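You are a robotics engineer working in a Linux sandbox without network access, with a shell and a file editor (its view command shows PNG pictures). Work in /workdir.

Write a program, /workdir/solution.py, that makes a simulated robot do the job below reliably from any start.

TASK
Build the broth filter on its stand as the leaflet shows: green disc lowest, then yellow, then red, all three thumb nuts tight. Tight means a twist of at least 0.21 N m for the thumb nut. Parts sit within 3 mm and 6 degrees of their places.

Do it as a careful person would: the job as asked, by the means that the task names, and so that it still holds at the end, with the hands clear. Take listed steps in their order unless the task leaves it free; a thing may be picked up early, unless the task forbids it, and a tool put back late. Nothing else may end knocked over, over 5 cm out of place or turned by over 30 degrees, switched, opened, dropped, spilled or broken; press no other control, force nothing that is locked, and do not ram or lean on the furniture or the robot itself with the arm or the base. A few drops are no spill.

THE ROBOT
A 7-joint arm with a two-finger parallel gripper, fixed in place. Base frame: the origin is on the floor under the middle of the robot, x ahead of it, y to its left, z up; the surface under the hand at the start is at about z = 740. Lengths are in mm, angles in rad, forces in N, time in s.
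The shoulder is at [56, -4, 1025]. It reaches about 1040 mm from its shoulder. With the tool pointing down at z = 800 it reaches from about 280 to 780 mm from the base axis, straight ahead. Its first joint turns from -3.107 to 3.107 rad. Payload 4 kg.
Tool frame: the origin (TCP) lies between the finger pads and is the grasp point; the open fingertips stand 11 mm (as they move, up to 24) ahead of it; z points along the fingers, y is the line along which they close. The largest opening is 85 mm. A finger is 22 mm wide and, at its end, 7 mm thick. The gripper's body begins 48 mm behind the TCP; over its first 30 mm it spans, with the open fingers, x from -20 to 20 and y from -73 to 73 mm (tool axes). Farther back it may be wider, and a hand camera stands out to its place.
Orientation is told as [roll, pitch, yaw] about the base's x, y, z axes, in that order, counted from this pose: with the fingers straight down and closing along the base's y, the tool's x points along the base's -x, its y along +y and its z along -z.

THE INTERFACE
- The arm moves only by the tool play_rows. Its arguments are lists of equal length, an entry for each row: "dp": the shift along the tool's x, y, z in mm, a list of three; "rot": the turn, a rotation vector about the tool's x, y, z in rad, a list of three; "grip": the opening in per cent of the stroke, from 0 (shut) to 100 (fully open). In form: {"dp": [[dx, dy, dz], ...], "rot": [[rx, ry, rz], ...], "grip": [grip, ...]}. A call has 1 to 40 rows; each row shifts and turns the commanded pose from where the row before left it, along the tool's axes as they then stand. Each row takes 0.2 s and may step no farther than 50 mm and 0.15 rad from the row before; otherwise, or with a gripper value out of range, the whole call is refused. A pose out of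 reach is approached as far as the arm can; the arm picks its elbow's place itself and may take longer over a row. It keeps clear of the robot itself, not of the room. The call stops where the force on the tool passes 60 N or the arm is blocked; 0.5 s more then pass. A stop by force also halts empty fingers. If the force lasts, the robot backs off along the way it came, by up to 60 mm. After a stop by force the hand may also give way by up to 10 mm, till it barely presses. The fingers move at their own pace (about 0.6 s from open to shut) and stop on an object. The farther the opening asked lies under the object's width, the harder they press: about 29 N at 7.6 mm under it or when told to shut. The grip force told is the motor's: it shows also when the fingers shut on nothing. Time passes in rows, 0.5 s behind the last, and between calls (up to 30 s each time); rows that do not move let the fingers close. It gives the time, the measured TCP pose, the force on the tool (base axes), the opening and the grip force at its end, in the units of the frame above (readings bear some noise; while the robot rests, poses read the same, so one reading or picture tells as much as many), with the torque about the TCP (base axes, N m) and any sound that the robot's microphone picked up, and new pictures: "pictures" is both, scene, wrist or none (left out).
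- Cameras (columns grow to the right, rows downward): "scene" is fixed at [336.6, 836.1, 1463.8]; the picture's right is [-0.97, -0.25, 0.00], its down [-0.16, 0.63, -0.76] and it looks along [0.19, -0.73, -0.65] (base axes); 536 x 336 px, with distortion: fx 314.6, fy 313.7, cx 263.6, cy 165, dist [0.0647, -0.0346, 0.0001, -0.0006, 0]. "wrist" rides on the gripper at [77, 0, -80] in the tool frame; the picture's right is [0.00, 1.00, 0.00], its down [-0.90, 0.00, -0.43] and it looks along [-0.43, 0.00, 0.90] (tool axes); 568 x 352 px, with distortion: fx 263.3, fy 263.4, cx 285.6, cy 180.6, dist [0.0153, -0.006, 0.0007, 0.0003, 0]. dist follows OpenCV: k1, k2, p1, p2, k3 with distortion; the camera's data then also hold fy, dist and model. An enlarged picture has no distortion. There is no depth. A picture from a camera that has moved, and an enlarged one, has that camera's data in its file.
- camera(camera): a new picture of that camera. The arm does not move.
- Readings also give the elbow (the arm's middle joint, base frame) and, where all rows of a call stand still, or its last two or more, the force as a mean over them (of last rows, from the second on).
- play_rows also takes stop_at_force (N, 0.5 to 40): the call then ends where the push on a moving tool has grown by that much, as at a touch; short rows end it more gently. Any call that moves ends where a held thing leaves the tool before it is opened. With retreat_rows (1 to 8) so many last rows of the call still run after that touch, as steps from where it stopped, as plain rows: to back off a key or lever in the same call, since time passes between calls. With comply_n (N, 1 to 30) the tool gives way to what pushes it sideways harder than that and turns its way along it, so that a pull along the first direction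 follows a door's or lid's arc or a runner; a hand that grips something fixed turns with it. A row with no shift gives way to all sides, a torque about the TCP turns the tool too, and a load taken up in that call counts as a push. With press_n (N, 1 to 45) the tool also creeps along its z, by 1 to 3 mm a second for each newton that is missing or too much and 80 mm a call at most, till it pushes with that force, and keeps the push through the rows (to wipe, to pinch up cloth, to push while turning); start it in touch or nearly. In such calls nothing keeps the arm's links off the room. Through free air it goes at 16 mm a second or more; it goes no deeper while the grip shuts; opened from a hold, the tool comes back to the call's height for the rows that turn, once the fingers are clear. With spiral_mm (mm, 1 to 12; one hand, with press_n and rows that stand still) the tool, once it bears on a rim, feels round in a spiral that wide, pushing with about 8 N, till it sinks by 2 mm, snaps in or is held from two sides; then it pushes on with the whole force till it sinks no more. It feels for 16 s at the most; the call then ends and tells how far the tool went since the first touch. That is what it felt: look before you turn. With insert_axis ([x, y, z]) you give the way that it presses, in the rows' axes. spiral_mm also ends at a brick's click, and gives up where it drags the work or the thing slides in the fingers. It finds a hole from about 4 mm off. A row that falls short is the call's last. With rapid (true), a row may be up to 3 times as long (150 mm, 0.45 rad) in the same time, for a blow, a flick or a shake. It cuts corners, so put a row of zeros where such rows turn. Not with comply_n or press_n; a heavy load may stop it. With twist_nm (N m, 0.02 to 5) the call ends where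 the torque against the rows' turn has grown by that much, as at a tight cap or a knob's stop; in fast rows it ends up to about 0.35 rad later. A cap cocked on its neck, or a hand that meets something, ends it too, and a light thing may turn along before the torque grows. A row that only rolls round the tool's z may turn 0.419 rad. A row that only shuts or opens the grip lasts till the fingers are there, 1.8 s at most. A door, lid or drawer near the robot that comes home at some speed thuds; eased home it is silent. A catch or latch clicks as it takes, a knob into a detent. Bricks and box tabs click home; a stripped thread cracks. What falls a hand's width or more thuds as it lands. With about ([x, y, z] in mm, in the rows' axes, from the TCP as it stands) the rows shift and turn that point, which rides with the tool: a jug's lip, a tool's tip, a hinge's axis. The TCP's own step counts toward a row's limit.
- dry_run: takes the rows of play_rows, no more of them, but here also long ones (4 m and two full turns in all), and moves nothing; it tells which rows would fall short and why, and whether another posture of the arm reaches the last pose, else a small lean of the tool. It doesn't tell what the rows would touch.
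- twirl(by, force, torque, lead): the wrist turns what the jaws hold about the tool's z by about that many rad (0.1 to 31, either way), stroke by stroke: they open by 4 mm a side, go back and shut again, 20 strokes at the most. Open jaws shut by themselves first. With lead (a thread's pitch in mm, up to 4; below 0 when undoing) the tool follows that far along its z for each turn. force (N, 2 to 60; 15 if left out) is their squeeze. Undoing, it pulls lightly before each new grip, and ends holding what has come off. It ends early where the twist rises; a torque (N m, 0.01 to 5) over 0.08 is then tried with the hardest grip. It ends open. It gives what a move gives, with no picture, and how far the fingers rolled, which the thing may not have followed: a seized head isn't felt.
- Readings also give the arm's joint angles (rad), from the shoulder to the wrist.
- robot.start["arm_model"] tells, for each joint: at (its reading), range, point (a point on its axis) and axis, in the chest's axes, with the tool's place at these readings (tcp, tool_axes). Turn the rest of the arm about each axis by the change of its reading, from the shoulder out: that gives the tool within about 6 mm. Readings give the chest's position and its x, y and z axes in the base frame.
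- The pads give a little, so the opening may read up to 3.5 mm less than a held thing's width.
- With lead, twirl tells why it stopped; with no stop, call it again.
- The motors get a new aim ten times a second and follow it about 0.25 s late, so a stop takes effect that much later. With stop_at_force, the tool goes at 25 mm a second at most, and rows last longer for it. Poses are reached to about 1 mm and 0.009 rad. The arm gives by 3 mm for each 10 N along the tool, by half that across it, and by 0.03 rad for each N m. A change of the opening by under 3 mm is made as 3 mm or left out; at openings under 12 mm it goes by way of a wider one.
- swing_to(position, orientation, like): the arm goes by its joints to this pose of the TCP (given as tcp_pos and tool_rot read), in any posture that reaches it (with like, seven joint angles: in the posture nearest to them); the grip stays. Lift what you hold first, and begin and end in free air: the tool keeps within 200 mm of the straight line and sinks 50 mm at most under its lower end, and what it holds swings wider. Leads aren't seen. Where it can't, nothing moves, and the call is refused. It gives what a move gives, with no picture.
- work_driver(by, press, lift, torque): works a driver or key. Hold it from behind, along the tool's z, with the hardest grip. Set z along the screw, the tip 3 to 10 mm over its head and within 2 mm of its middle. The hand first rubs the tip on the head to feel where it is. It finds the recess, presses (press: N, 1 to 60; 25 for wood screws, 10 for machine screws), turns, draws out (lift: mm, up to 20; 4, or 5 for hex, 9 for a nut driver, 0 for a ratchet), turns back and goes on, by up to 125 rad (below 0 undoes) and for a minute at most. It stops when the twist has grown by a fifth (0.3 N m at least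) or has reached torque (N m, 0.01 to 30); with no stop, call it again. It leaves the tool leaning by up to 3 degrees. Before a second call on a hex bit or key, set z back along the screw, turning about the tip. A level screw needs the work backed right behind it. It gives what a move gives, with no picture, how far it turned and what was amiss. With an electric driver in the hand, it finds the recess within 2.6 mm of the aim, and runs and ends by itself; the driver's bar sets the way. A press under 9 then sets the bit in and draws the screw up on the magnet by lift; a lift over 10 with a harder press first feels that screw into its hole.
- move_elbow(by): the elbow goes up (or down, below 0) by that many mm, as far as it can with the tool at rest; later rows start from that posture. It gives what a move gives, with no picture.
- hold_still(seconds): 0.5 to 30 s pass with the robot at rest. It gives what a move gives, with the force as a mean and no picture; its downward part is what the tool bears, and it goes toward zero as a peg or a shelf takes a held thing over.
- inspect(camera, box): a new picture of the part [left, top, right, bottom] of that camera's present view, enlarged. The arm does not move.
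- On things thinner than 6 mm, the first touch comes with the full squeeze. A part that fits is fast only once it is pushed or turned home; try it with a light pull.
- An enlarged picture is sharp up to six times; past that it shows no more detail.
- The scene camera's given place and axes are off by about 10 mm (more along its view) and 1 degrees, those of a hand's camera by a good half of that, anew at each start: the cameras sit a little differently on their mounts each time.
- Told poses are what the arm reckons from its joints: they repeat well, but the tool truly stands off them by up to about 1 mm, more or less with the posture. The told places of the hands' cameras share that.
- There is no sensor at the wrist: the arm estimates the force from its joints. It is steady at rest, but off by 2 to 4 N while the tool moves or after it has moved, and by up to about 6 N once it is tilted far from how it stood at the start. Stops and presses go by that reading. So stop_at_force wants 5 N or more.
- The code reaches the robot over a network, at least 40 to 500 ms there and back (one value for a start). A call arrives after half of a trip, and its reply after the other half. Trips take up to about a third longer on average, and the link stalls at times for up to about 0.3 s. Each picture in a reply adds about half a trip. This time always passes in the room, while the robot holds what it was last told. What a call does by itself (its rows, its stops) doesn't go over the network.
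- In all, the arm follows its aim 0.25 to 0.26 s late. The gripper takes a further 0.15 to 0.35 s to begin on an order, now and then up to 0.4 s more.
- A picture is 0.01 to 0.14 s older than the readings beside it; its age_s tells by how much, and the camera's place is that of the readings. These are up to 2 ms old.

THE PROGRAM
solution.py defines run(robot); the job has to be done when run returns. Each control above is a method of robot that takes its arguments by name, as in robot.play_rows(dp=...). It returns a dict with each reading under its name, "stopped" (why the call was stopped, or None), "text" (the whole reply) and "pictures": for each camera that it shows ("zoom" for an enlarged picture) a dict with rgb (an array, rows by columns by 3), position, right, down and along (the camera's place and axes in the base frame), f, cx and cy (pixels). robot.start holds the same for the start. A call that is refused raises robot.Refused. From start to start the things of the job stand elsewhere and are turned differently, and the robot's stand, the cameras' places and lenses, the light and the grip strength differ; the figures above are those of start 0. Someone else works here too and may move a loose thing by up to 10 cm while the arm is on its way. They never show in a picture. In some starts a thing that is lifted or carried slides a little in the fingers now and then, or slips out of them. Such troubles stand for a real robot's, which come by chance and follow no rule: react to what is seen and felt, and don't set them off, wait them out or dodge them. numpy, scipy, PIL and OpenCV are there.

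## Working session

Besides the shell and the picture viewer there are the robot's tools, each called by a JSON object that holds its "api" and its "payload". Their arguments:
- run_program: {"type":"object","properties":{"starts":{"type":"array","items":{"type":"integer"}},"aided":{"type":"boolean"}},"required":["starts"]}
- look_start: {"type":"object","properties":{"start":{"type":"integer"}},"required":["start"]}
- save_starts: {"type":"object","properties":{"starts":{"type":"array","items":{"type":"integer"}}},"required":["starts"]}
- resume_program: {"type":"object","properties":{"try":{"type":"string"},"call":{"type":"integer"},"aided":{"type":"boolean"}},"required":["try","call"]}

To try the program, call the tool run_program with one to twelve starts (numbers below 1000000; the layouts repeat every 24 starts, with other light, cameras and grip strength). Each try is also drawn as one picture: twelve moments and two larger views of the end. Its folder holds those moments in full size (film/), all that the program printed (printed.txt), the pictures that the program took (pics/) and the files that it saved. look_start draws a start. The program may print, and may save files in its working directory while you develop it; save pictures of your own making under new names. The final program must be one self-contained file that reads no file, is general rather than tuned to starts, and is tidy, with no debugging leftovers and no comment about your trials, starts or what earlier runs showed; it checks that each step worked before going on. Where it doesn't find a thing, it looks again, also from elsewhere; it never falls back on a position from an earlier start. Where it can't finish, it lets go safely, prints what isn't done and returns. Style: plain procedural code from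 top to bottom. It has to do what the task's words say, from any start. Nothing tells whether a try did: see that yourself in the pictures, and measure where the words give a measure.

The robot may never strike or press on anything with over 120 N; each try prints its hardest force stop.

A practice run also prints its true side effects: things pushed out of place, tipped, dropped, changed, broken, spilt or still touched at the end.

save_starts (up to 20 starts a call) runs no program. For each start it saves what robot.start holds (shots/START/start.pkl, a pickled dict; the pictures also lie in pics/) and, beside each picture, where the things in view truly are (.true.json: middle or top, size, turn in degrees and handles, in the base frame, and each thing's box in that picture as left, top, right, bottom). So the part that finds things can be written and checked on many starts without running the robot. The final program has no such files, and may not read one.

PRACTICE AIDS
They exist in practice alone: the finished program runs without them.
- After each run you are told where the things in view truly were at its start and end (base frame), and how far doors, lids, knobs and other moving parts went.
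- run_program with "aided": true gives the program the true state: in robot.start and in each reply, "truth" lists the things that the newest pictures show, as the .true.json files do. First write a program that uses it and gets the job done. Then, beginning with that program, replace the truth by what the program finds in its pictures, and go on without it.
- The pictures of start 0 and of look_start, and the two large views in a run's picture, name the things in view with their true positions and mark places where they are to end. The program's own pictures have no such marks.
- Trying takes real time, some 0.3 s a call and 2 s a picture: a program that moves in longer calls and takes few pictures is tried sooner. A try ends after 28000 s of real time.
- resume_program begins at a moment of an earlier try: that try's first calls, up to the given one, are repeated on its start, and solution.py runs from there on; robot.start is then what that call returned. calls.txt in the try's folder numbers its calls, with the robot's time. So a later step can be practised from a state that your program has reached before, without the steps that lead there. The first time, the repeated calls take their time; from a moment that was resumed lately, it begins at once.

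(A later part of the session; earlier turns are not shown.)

{"api": "run_program", "payload": {"starts": [51,52,53,54,55,56], "aided": true}}

```text
start 51: the program ran to its end; ended at 955 s after 391 calls; force stops 0; side effects: none; picture: runs/045_start51/film.png
truly, at the start (base frame, mm): filter stand middle [423.0, 314.0, 874.0], turned -46.0 degrees; steel beaker middle [394.0, 521.0, 781.0], turned 103.0 degrees; funnel plate middle [478.0, 95.0, 753.0], turned -42.0 degrees; seal ring middle [303.0, 214.0, 749.0], turned -45.0 degrees; fine filter disc middle [137.0, 567.0, 753.0], turned -45.0 degrees; seal ring middle [226.0, 502.0, 749.0], turned 74.0 degrees; medium filter disc middle [217.0, 290.0, 753.0], turned 43.0 degrees; seal ring middle [75.0, 468.0, 749.0], turned 40.0 degrees; coarse filter disc middle [289.0, 391.0, 753.0], turned -38.0 degrees; seal ring middle [330.0, 639.0, 749.0], turned 169.0 degrees; filter hopper middle [603.0, 207.0, 769.0], turned -42.0 degrees; long sleeve middle [669.0, -57.0, 794.0], turned -45.0 degrees; thick washer middle [543.0, -38.0, 744.0], turned 28.0 degrees; long sleeve middle [708.0, -18.0, 794.0], turned -45.0 degrees; thick washer middle [733.0, 165.0, 744.0], turned 38.0 degrees; long sleeve middle [747.0, 21.0, 794.0], turned -45.0 degrees
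truly, at the end (base frame, mm): filter stand middle [423.0, 314.0, 874.0], turned -46.0 degrees; steel beaker middle [394.0, 521.0, 781.0], turned 103.0 degrees; funnel plate middle [612.0, 207.0, 753.0], turned -30.0 degrees; seal ring middle [303.0, 214.0, 749.0], turned -45.0 degrees; fine filter disc middle [137.0, 567.0, 753.0], turned -45.0 degrees; seal ring middle [226.0, 502.0, 749.0], turned 74.0 degrees; medium filter disc middle [217.0, 290.0, 753.0], turned 43.0 degrees; seal ring middle [75.0, 468.0, 749.0], turned 40.0 degrees; coarse filter disc middle [289.0, 391.0, 753.0], turned -38.0 degrees; seal ring middle [330.0, 639.0, 749.0], turned 169.0 degrees; filter hopper middle [585.0, 338.0, 776.0], turned 86.0 degrees; long sleeve middle [669.0, -57.0, 794.0], turned -45.0 degrees; thick washer middle [543.0, -38.0, 744.0], turned 28.0 degrees; long sleeve middle [708.0, -18.0, 794.0], turned -45.0 degrees; long sleeve middle [747.0, 21.0, 794.0], turned -45.0 degrees; thick washer middle [580.0, -63.0, 744.0], turned -111.0 degrees
#69 DROP hopper at [557.0, 220.0, 895.0]
#240 hopper no hopper was found
#240 RESULT hopper FAIL 170 calls
#250 DROP funnel at [573.0, 140.0, 1037.0]
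#296 RESULT funnel ok 45 calls
#296 DROP funnel at [571.0, 139.0, 992.0]
#342 RESULT funnel ok 45 calls
#342 DROP funnel at [574.0, 142.0, 1076.0]
#384 RESULT funnel ok 41 calls
#391 cpu 376 calls 392

start 52: the program ran to its end; ended at 1586 s after 701 calls; force stops 0; side effects: bf hopper was dropped, not set down; bf funnel was dropped, not set down; picture: runs/045_start52/film.png
truly, at the start (base frame, mm): filter stand middle [387.0, 256.0, 874.0], turned -142.0 degrees; steel beaker middle [421.0, 442.0, 781.0], turned 57.0 degrees; funnel plate middle [504.0, 87.0, 753.0], turned -45.0 degrees; seal ring middle [196.0, 310.0, 749.0], turned 123.0 degrees; fine filter disc middle [160.0, 583.0, 753.0], turned -135.0 degrees; seal ring middle [228.0, 510.0, 749.0], turned -53.0 degrees; medium filter disc middle [113.0, 401.0, 753.0], turned -56.0 degrees; seal ring middle [35.0, 482.0, 749.0], turned -37.0 degrees; coarse filter disc middle [293.0, 412.0, 753.0], turned -52.0 degrees; seal ring middle [371.0, 658.0, 749.0], turned 172.0 degrees; filter hopper middle [615.0, 214.0, 769.0], turned -49.0 degrees; long sleeve middle [671.0, -39.0, 794.0], turned -46.0 degrees; thick washer middle [347.0, 105.0, 744.0], turned 99.0 degrees; long sleeve middle [710.0, 0.0, 794.0], turned -46.0 degrees; thick washer middle [551.0, -48.0, 744.0], turned -176.0 degrees; long sleeve middle [749.0, 38.0, 794.0], turned -46.0 degrees
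truly, at the end (base frame, mm): filter stand middle [387.0, 256.0, 874.0], turned -142.0 degrees; steel beaker middle [628.0, 238.0, 781.0], turned 76.0 degrees; funnel plate middle [511.0, 81.0, 780.0], turned 165.0 degrees; seal ring middle [196.0, 310.0, 749.0], turned 123.0 degrees; fine filter disc middle [160.0, 583.0, 753.0], turned -135.0 degrees; seal ring middle [228.0, 510.0, 749.0], turned -53.0 degrees; medium filter disc middle [113.0, 401.0, 753.0], turned -56.0 degrees; seal ring middle [35.0, 482.0, 749.0], turned -37.0 degrees; coarse filter disc middle [293.0, 412.0, 753.0], turned -52.0 degrees; seal ring middle [371.0, 658.0, 749.0], turned 172.0 degrees; filter hopper middle [403.0, 500.0, 769.0], turned 105.0 degrees; long sleeve middle [671.0, -39.0, 794.0], turned -46.0 degrees; thick washer middle [347.0, 105.0, 744.0], turned 99.0 degrees; long sleeve middle [710.0, -1.0, 794.0], turned -46.0 degrees; thick washer middle [551.0, -48.0, 744.0], turned -176.0 degrees; long sleeve middle [750.0, 38.0, 794.0], turned -46.0 degrees
#80 DROP hopper at [509.0, 273.0, 1139.0]
#100 hopper the hopper is not where it was
#122 hopper the hopper is not where it was
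#165 RESULT hopper ok 84 calls
#165 DROP hopper at [494.0, 326.0, 1027.0]
#268 RESULT hopper ok 102 calls
#268 DROP hopper at [543.0, 308.0, 1104.0]
#385 RESULT hopper ok 116 calls
#401 DROP funnel at [508.0, 211.0, 1095.0]
#510 RESULT funnel ok 108 calls
#510 DROP funnel at [505.0, 128.0, 1056.0]
#535 RESULT funnel ok 24 calls
#535 DROP funnel at [475.0, 157.0, 1090.0]
#700 funnel no funnel was found
#700 RESULT funnel FAIL 164 calls
#701 cpu 404 calls 702

start 53: the program ran to its end; ended at 747 s after 351 calls; force stops 0; side effects: bf funnel was dropped, not set down; bf hopper was dropped, not set down; picture: runs/045_start53/film.png
truly, at the start (base frame, mm): filter stand middle [297.0, 470.0, 874.0], turned 131.0 degrees; steel beaker middle [355.0, 656.0, 781.0], turned 29.0 degrees; funnel plate middle [370.0, 150.0, 753.0], turned -176.0 degrees; seal ring middle [165.0, 381.0, 749.0], turned -43.0 degrees; fine filter disc middle [88.0, 637.0, 753.0], turned -44.0 degrees; seal ring middle [159.0, 564.0, 749.0], turned -50.0 degrees; medium filter disc middle [84.0, 460.0, 753.0], turned -159.0 degrees; seal ring middle [5.0, 577.0, 749.0], turned -137.0 degrees; coarse filter disc middle [258.0, 290.0, 753.0], turned 164.0 degrees; seal ring middle [191.0, 748.0, 749.0], turned 143.0 degrees; filter hopper middle [555.0, 293.0, 769.0], turned -49.0 degrees; long sleeve middle [581.0, 22.0, 794.0], turned -49.0 degrees; thick washer middle [667.0, 171.0, 744.0], turned -147.0 degrees; long sleeve middle [623.0, 59.0, 794.0], turned -49.0 degrees; thick washer middle [825.0, 162.0, 744.0], turned -97.0 degrees; long sleeve middle [664.0, 95.0, 794.0], turned -49.0 degrees
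truly, at the end (base frame, mm): filter stand middle [297.0, 470.0, 874.0], turned 131.0 degrees; steel beaker middle [355.0, 656.0, 781.0], turned 29.0 degrees; funnel plate middle [422.0, 256.0, 753.0], turned -120.0 degrees; seal ring middle [165.0, 381.0, 749.0], turned -43.0 degrees; fine filter disc middle [88.0, 637.0, 753.0], turned -44.0 degrees; seal ring middle [159.0, 564.0, 749.0], turned -50.0 degrees; medium filter disc middle [84.0, 460.0, 753.0], turned -159.0 degrees; seal ring middle [5.0, 577.0, 749.0], turned -137.0 degrees; coarse filter disc middle [258.0, 290.0, 753.0], turned 164.0 degrees; seal ring middle [191.0, 748.0, 749.0], turned 143.0 degrees; filter hopper middle [537.0, 325.0, 769.0], turned -167.0 degrees; long sleeve middle [581.0, 22.0, 794.0], turned -49.0 degrees; thick washer middle [667.0, 171.0, 744.0], turned -147.0 degrees; long sleeve middle [623.0, 59.0, 794.0], turned -49.0 degrees; thick washer middle [825.0, 162.0, 744.0], turned -97.0 degrees; long sleeve middle [664.0, 95.0, 794.0], turned -49.0 degrees
#102 DROP hopper at [518.0, 316.0, 896.0]
#121 RESULT hopper ok 18 calls
#121 DROP hopper at [506.0, 333.0, 937.0]
#212 RESULT hopper ok 90 calls
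#212 DROP hopper at [503.0, 336.0, 1065.0]
#231 RESULT hopper ok 18 calls
#247 DROP funnel at [422.0, 281.0, 1028.0]
#266 RESULT funnel ok 18 calls
#266 DROP funnel at [408.0, 341.0, 1092.0]
#294 RESULT funnel ok 27 calls
#295 DROP funnel at [385.0, 361.0, 1091.0]
#342 RESULT funnel ok 46 calls
#351 cpu 163 calls 352

start 54: the program ran to its end; ended at 1406 s after 713 calls; force stops 0; side effects: bf hopper was dropped, not set down; bf funnel was dropped, not set down; picture: runs/045_start54/film.png
truly, at the start (base frame, mm): filter stand middle [324.0, 415.0, 874.0], turned -45.0 degrees; steel beaker middle [43.0, 430.0, 781.0], turned -48.0 degrees; funnel plate middle [397.0, 195.0, 753.0], turned -43.0 degrees; seal ring middle [191.0, 281.0, 749.0], turned 112.0 degrees; fine filter disc middle [70.0, 691.0, 753.0], turned -39.0 degrees; seal ring middle [235.0, 607.0, 749.0], turned -66.0 degrees; medium filter disc middle [372.0, 575.0, 753.0], turned -164.0 degrees; seal ring middle [-71.0, 594.0, 749.0], turned -42.0 degrees; coarse filter disc middle [160.0, 496.0, 753.0], turned 52.0 degrees; seal ring middle [308.0, 709.0, 749.0], turned 48.0 degrees; filter hopper middle [525.0, 331.0, 769.0], turned -46.0 degrees; long sleeve middle [538.0, 52.0, 794.0], turned -46.0 degrees; thick washer middle [741.0, 173.0, 744.0], turned -27.0 degrees; long sleeve middle [578.0, 90.0, 794.0], turned -46.0 degrees; thick washer middle [668.0, 110.0, 744.0], turned 128.0 degrees; long sleeve middle [618.0, 128.0, 794.0], turned -46.0 degrees
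truly, at the end (base frame, mm): filter stand middle [324.0, 415.0, 874.0], turned -45.0 degrees; steel beaker middle [43.0, 430.0, 781.0], turned -48.0 degrees; funnel plate middle [426.0, 252.0, 753.0], turned -14.0 degrees; seal ring middle [191.0, 281.0, 749.0], turned 112.0 degrees; fine filter disc middle [70.0, 691.0, 753.0], turned -39.0 degrees; seal ring middle [235.0, 607.0, 749.0], turned -66.0 degrees; medium filter disc middle [372.0, 575.0, 753.0], turned -164.0 degrees; seal ring middle [-71.0, 594.0, 749.0], turned -42.0 degrees; coarse filter disc middle [160.0, 496.0, 753.0], turned 52.0 degrees; seal ring middle [308.0, 709.0, 749.0], turned 48.0 degrees; filter hopper middle [542.0, 322.0, 769.0], turned 179.0 degrees; long sleeve middle [538.0, 51.0, 794.0], turned -47.0 degrees; thick washer middle [741.0, 173.0, 744.0], turned -27.0 degrees; long sleeve middle [578.0, 89.0, 794.0], turned -46.0 degrees; thick washer middle [668.0, 110.0, 744.0], turned 128.0 degrees; long sleeve middle [618.0, 127.0, 794.0], turned -46.0 degrees
#79 DROP hopper at [539.0, 289.0, 1056.0]
#111 RESULT hopper ok 31 calls
#111 DROP hopper at [568.0, 230.0, 1021.0]
#184 hopper the hopper is not where it was
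#242 hopper the hopper is not where it was
#303 RESULT hopper ok 191 calls
#303 DROP hopper at [525.0, 333.0, 1140.0]
#388 hopper the hopper is not in the fingers
#458 RESULT hopper ok 154 calls
#474 DROP funnel at [475.0, 243.0, 991.0]
#535 RESULT funnel ok 60 calls
#536 DROP funnel at [415.0, 314.0, 1090.0]
#562 funnel the funnel is not where it was
#628 RESULT funnel ok 91 calls
#629 DROP funnel at [462.0, 322.0, 1090.0]
#655 funnel the funnel is not where it was
#706 RESULT funnel ok 76 calls
#713 cpu 338 calls 714

start 55: the program ran to its end; ended at 734 s after 350 calls; force stops 0; side effects: bf hopper was dropped, not set down; bf funnel was dropped, not set down; picture: runs/045_start55/film.png
truly, at the start (base frame, mm): filter stand middle [504.0, 369.0, 874.0], turned -118.0 degrees; steel beaker middle [479.0, 577.0, 781.0], turned 135.0 degrees; funnel plate middle [545.0, 114.0, 753.0], turned 45.0 degrees; seal ring middle [181.0, 381.0, 749.0], turned 49.0 degrees; fine filter disc middle [196.0, 611.0, 753.0], turned -45.0 degrees; seal ring middle [239.0, 515.0, 749.0], turned -50.0 degrees; medium filter disc middle [316.0, 430.0, 753.0], turned 154.0 degrees; seal ring middle [71.0, 506.0, 749.0], turned -48.0 degrees; coarse filter disc middle [392.0, 246.0, 753.0], turned 145.0 degrees; seal ring middle [319.0, 631.0, 749.0], turned 51.0 degrees; filter hopper middle [665.0, 243.0, 769.0], turned -46.0 degrees; long sleeve middle [692.0, -18.0, 794.0], turned -49.0 degrees; thick washer middle [697.0, 81.0, 756.0], turned -39.0 degrees; long sleeve middle [733.0, 18.0, 794.0], turned -49.0 degrees; thick washer middle [566.0, -21.0, 744.0], turned 167.0 degrees; long sleeve middle [775.0, 54.0, 794.0], turned -49.0 degrees
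truly, at the end (base frame, mm): filter stand middle [504.0, 369.0, 874.0], turned -118.0 degrees; steel beaker middle [479.0, 577.0, 781.0], turned 135.0 degrees; funnel plate middle [515.0, 104.0, 753.0], turned -74.0 degrees; seal ring middle [181.0, 381.0, 749.0], turned 49.0 degrees; fine filter disc middle [196.0, 611.0, 753.0], turned -45.0 degrees; seal ring middle [239.0, 515.0, 749.0], turned -50.0 degrees; medium filter disc middle [316.0, 430.0, 753.0], turned 154.0 degrees; seal ring middle [71.0, 506.0, 749.0], turned -48.0 degrees; coarse filter disc middle [383.0, 248.0, 753.0], turned 145.0 degrees; seal ring middle [319.0, 631.0, 749.0], turned 51.0 degrees; filter hopper middle [671.0, 261.0, 769.0], turned 9.0 degrees; long sleeve middle [692.0, -18.0, 794.0], turned -49.0 degrees; thick washer middle [697.0, 81.0, 756.0], turned -39.0 degrees; long sleeve middle [734.0, 18.0, 794.0], turned -49.0 degrees; thick washer middle [566.0, -21.0, 744.0], turned 167.0 degrees; long sleeve middle [775.0, 54.0, 794.0], turned -49.0 degrees
#62 DROP hopper at [638.0, 191.0, 936.0]
#80 RESULT hopper ok 17 calls
#80 DROP hopper at [632.0, 193.0, 938.0]
#99 RESULT hopper ok 18 calls
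#99 DROP hopper at [636.0, 194.0, 1023.0]
#156 RESULT hopper ok 56 calls
#174 DROP funnel at [537.0, 207.0, 1090.0]
#216 RESULT funnel ok 41 calls
#216 DROP funnel at [529.0, 216.0, 942.0]
#246 RESULT funnel ok 29 calls
#246 DROP funnel at [525.0, 219.0, 1091.0]
#326 funnel the funnel is not where it was
#343 RESULT funnel ok 96 calls
#350 cpu 159 calls 351

start 56: the program ran to its end; ended at 484 s after 243 calls; force stops 0; side effects: bf funnel was dropped, not set down; bf hopper was dropped, not set down; picture: runs/045_start56/film.png
truly, at the start (base frame, mm): filter stand middle [415.0, 357.0, 874.0], turned -54.0 degrees; steel beaker middle [228.0, 430.0, 781.0], turned -113.0 degrees; funnel plate middle [468.0, 122.0, 753.0], turned -45.0 degrees; seal ring middle [323.0, 203.0, 749.0], turned 176.0 degrees; fine filter disc middle [125.0, 617.0, 753.0], turned -48.0 degrees; seal ring middle [184.0, 528.0, 749.0], turned -45.0 degrees; medium filter disc middle [93.0, 457.0, 753.0], turned 142.0 degrees; seal ring middle [25.0, 541.0, 749.0], turned -37.0 degrees; coarse filter disc middle [496.0, 578.0, 753.0], turned 91.0 degrees; seal ring middle [439.0, 696.0, 749.0], turned -74.0 degrees; filter hopper middle [594.0, 253.0, 769.0], turned -41.0 degrees; long sleeve middle [635.0, -11.0, 794.0], turned -49.0 degrees; thick washer middle [740.0, 191.0, 744.0], turned 116.0 degrees; long sleeve middle [676.0, 24.0, 794.0], turned -49.0 degrees; thick washer middle [627.0, -92.0, 744.0], turned -27.0 degrees; long sleeve middle [718.0, 60.0, 794.0], turned -49.0 degrees
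truly, at the end (base frame, mm): filter stand middle [415.0, 357.0, 874.0], turned -54.0 degrees; steel beaker middle [228.0, 430.0, 781.0], turned -113.0 degrees; funnel plate middle [498.0, 150.0, 753.0], turned -75.0 degrees; seal ring middle [323.0, 203.0, 749.0], turned 176.0 degrees; fine filter disc middle [125.0, 617.0, 753.0], turned -48.0 degrees; seal ring middle [184.0, 528.0, 749.0], turned -45.0 degrees; medium filter disc middle [93.0, 457.0, 753.0], turned 142.0 degrees; seal ring middle [25.0, 541.0, 749.0], turned -37.0 degrees; coarse filter disc middle [496.0, 578.0, 753.0], turned 91.0 degrees; seal ring middle [439.0, 696.0, 749.0], turned -74.0 degrees; filter hopper middle [615.0, 253.0, 769.0], turned -44.0 degrees; long sleeve middle [635.0, -11.0, 794.0], turned -49.0 degrees; thick washer middle [740.0, 191.0, 744.0], turned 116.0 degrees; long sleeve middle [676.0, 24.0, 794.0], turned -49.0 degrees; thick washer middle [627.0, -92.0, 744.0], turned -27.0 degrees; long sleeve middle [718.0, 60.0, 794.0], turned -49.0 degrees
#72 DROP hopper at [492.0, 318.0, 1129.0]
#99 RESULT hopper ok 26 calls
#99 DROP hopper at [501.0, 311.0, 879.0]
#125 RESULT hopper ok 25 calls
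#125 DROP hopper at [506.0, 304.0, 880.0]
#150 RESULT hopper ok 24 calls
#166 DROP funnel at [519.0, 149.0, 910.0]
#186 RESULT funnel ok 19 calls
#186 DROP funnel at [514.0, 149.0, 1090.0]
#216 RESULT funnel ok 29 calls
#216 DROP funnel at [507.0, 166.0, 1026.0]
#236 RESULT funnel ok 19 calls
#243 cpu 94 calls 244
```

```bash
cd /workdir; for s in 51 52 53 54 55; do echo "--- $s"; grep -h "^   lies\|^   study\|^!!" runs/045_start$s/detail.txt | sed 's/true \[(\[.*\], \[.*\], \(.*\))\]/T\1/; s/\.0//g' | cut -c1-75 | awk '{printf "%s |", $0} /RESULT/{print ""}' | tr -s ' '; done; python dev/pics.py 4 0.7 045_start51:72 :80 :88 :96 045_start52:538 :546 :553 :560
```

```text
--- 51
!! DROP hopper at [557, 220, 895] | lies [([585, 338, 776], 162)] |!! hopper no hopper was found |!! RESULT hopper FAIL 170 calls |
!! DROP funnel at [573, 140, 1037] | lies [([584, 154, 753], 0)] |!! RESULT funnel ok 45 calls |
!! DROP funnel at [571, 139, 992] | lies [([586, 158, 753], 0)] |!! RESULT funnel ok 45 calls |
!! DROP funnel at [574, 142, 1076] | lies [([596, 150, 753], 0)] |!! RESULT funnel ok 41 calls |
!! cpu 376 calls 392 |--- 52
!! DROP hopper at [509, 273, 1139] | lies [([529, 318, 772], 9)] |!! hopper the hopper is not where it was |!! hopper the hopper is not where it was | study hopper [523.9, 300, 774.2] tilt 9 True T9 | study hopper [523.7, 300, 774.2] tilt 9 True T9 |!! RESULT hopper ok 84 calls |
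!! DROP hopper at [494, 326, 1027] | study hopper [459.5, 381.6, 769] tilt 180 True T180 | lies [([461, 400, 769], 180)] | study hopper [459.4, 381.8, 769] tilt 180 True T180 | study hopper [616.7, 274.4, 769] tilt 180 True T180 | study hopper [616.7, 274.4, 769] tilt 180 True T180 |!! RESULT hopper ok 102 calls |
!! DROP hopper at [543, 308, 1104] | study hopper [483.1, 457.3, 769] tilt 180 True T180 | lies [([473, 441, 769], 180)] | study hopper [483.3, 457.1, 769] tilt 180 True T180 | study hopper [404.3, 522.2, 787.4] tilt 99 True T99 | study hopper [404.5, 522.4, 787] tilt 99 True T99 |!! RESULT hopper ok 116 calls |
!! DROP funnel at [508, 211, 1095] | study funnel [662.8, 161.7, 753] tilt 180 True true [] | lies [] | study funnel [662.8, 161.7, 753] tilt 180 True true [] | study funnel [532, 147.1, 753] tilt 180 True true [] | study funnel [531.9, 147.2, 753] tilt 180 True true [] |!! RESULT funnel ok 108 calls |
!! DROP funnel at [505, 128, 1056] | lies [([503, 132, 753], 0)] |!! RESULT funnel ok 24 calls |
!! DROP funnel at [475, 157, 1090] | study funnel [633.9, 117.6, 759] tilt 170 True T169 | lies [([637, 137, 757], 169)] | study funnel [633.9, 117.5, 759.1] tilt 169 True T169 |!! funnel no funnel was found |!! RESULT funnel FAIL 164 calls |
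!! cpu 404 calls 702 |--- 53
!! DROP hopper at [518, 316, 896] | lies [([540, 305, 769], 0)] |!! RESULT hopper ok 18 calls |
!! DROP hopper at [506, 333, 937] | study hopper [491.1, 472.7, 769] tilt 180 True T180 | lies [([511, 472, 769], 180)] | study hopper [491.2, 472.8, 769] tilt 180 True T180 | study hopper [501.4, 354, 787.4] tilt 99 True T99 | study hopper [501.1, 354.6, 785.5] tilt 99 True T99 |!! RESULT hopper ok 90 calls |
!! DROP hopper at [503, 336, 1065] | lies [([573, 302, 769], 0)] |!! RESULT hopper ok 18 calls |
!! DROP funnel at [422, 281, 1028] | lies [([441, 250, 753], 0)] |!! RESULT funnel ok 18 calls |
!! DROP funnel at [408, 341, 1092] | lies [([408, 352, 753], 0)] |!! RESULT funnel ok 27 calls |
!! DROP funnel at [385, 361, 1091] | study funnel [379.9, 380.1, 770.5] tilt 12 True T12 | lies [([393, 367, 767], 12)] | study funnel [379.8, 379.9, 770.6] tilt 12 True T12 |!! RESULT funnel ok 46 calls |
!! cpu 163 calls 352 |--- 54
 study washer [591.9, 207.7, 751] tilt 90 True T0 |!! DROP hopper at [539, 289, 1056] | lies [([598, 262, 769], 0)] |!! RESULT hopper ok 31 calls |
!! DROP hopper at [568, 230, 1021] | lies [([628, 234, 771], 2)] |!! hopper the hopper is not where it was |!! hopper the hopper is not where it was |!! RESULT hopper ok 191 calls |
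!! DROP hopper at [525, 333, 1140] | lies [([386, 420, 822], 83)] | study hopper [382.9, 423.1, 802] tilt 83 True T83 | study hopper [382.8, 423, 801.4] tilt 83 True T83 |!! hopper the hopper is not in the fingers | study hopper [387.6, 410.3, 806.5] tilt 90 True T91 | study hopper [387.4, 410.4, 806.2] tilt 90 True T91 |!! RESULT hopper ok 154 calls |
!! DROP funnel at [475, 243, 991] | study funnel [468.8, 241.8, 775.8] tilt 24 True T24 | lies [([480, 254, 784], 24)] | study funnel [468.9, 241.8, 775.8] tilt 24 True T24 |!! RESULT funnel ok 60 calls |
!! DROP funnel at [415, 314, 1090] | lies [([423, 350, 772], 11)] |!! funnel the funnel is not where it was | study funnel [418.1, 334.3, 754.7] tilt 169 True T11 | study funnel [419.9, 332.2, 769.3] tilt 11 True T11 |!! RESULT funnel ok 91 calls |
!! DROP funnel at [462, 322, 1090] | lies [([433, 360, 772], 11)] |!! funnel the funnel is not where it was | study funnel [427.9, 343.1, 769.8] tilt 11 True T11 | study funnel [428, 342.8, 769.9] tilt 11 True T11 |!! RESULT funnel ok 76 calls |
!! cpu 338 calls 714 |--- 55
!! DROP hopper at [638, 191, 936] | lies [([687, 171, 769], 0)] |!! RESULT hopper ok 17 calls |
!! DROP hopper at [632, 193, 938] | lies [([641, 223, 769], 0)] |!! RESULT hopper ok 18 calls |
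!! DROP hopper at [636, 194, 1023] | study hopper [715.9, 192.4, 786.2] tilt 99 True T99 | lies [([731, 183, 778], 99)] | study hopper [715.9, 192.1, 788] tilt 99 True T99 |!! RESULT hopper ok 56 calls |
!! DROP funnel at [537, 207, 1090] | lies [([513, 226, 753], 0)] |!! RESULT funnel ok 41 calls |
!! DROP funnel at [529, 216, 942] | lies [([511, 203, 753], 0)] |!! RESULT funnel ok 29 calls |
!! DROP funnel at [525, 219, 1091] | study funnel [424.9, 180.6, 753] tilt 180 True true [] | lies [] | study funnel [424.7, 180.6, 753] tilt 180 True true [] |!! funnel the funnel is not where it was |!! RESULT funnel ok 96 calls |
!! cpu 159 calls 351 |
```

View /tmp/m.png

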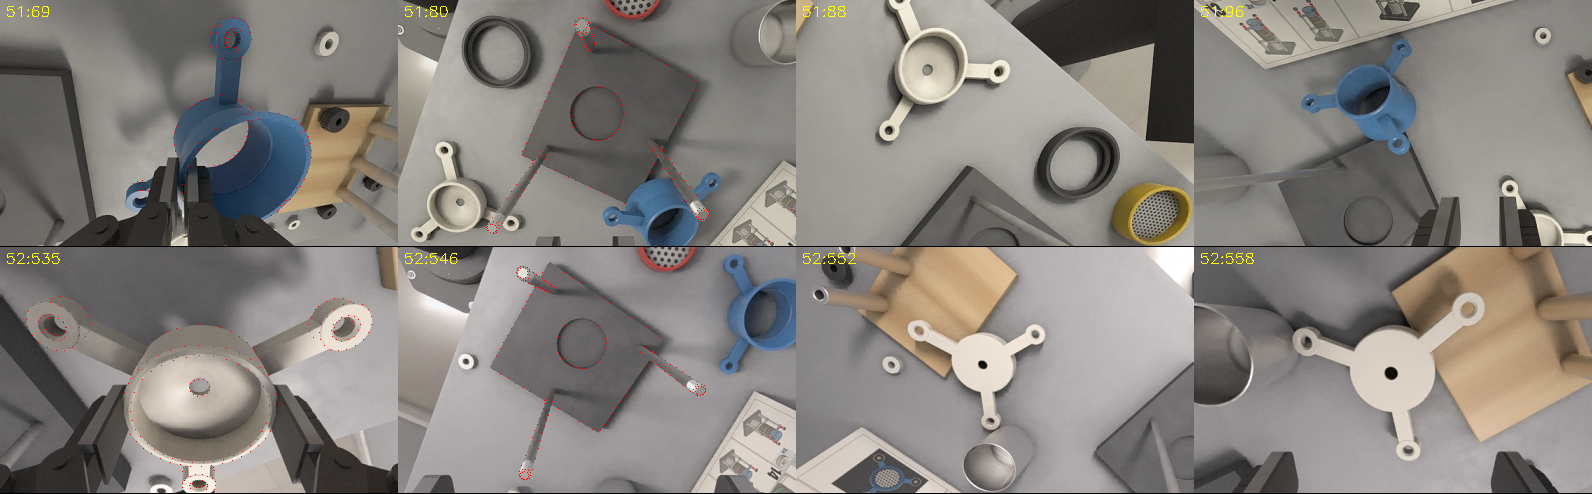

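```bash
cd /workdir && wc -l src/*.py && cat mk.sh build.sh && ls runs 2>/dev/null | tail -5; ls
```

```text
   109 src/a_head.py
   105 src/b_parts.py
   322 src/c_arm.py
   285 src/d_see.py
   394 src/e_find.py
   288 src/f_look.py
   199 src/g_grasp.py
   325 src/h_skills.py
   118 src/i_nuts.py
   173 src/z_run.py
  2318 total
#!/bin/bash
# mk.sh file 'A=..;B=..'  -> dev build with overrides
cd /workdir; echo "$2" | tr ';' '\n' > /tmp/over.py; ./build.sh dev $1 /tmp/over.py
#!/bin/bash
# build.sh            -> final solution.py ; build.sh dev [experiment files] -> with hooks
cd /workdir
if [ "$1" = dev ]; then shift; cat src/*.py dev/hook.py "$@" > solution.py; else cat src/*.py > solution.py; fi
python -c "import ast;ast.parse(open('solution.py').read())" && wc -l solution.py
045_start52
045_start53
045_start54
045_start55
045_start56
build.sh
dev
final_044.py
mk.sh
mont.py
pics
runs
shots
solution.py
src
src_043
start0
```

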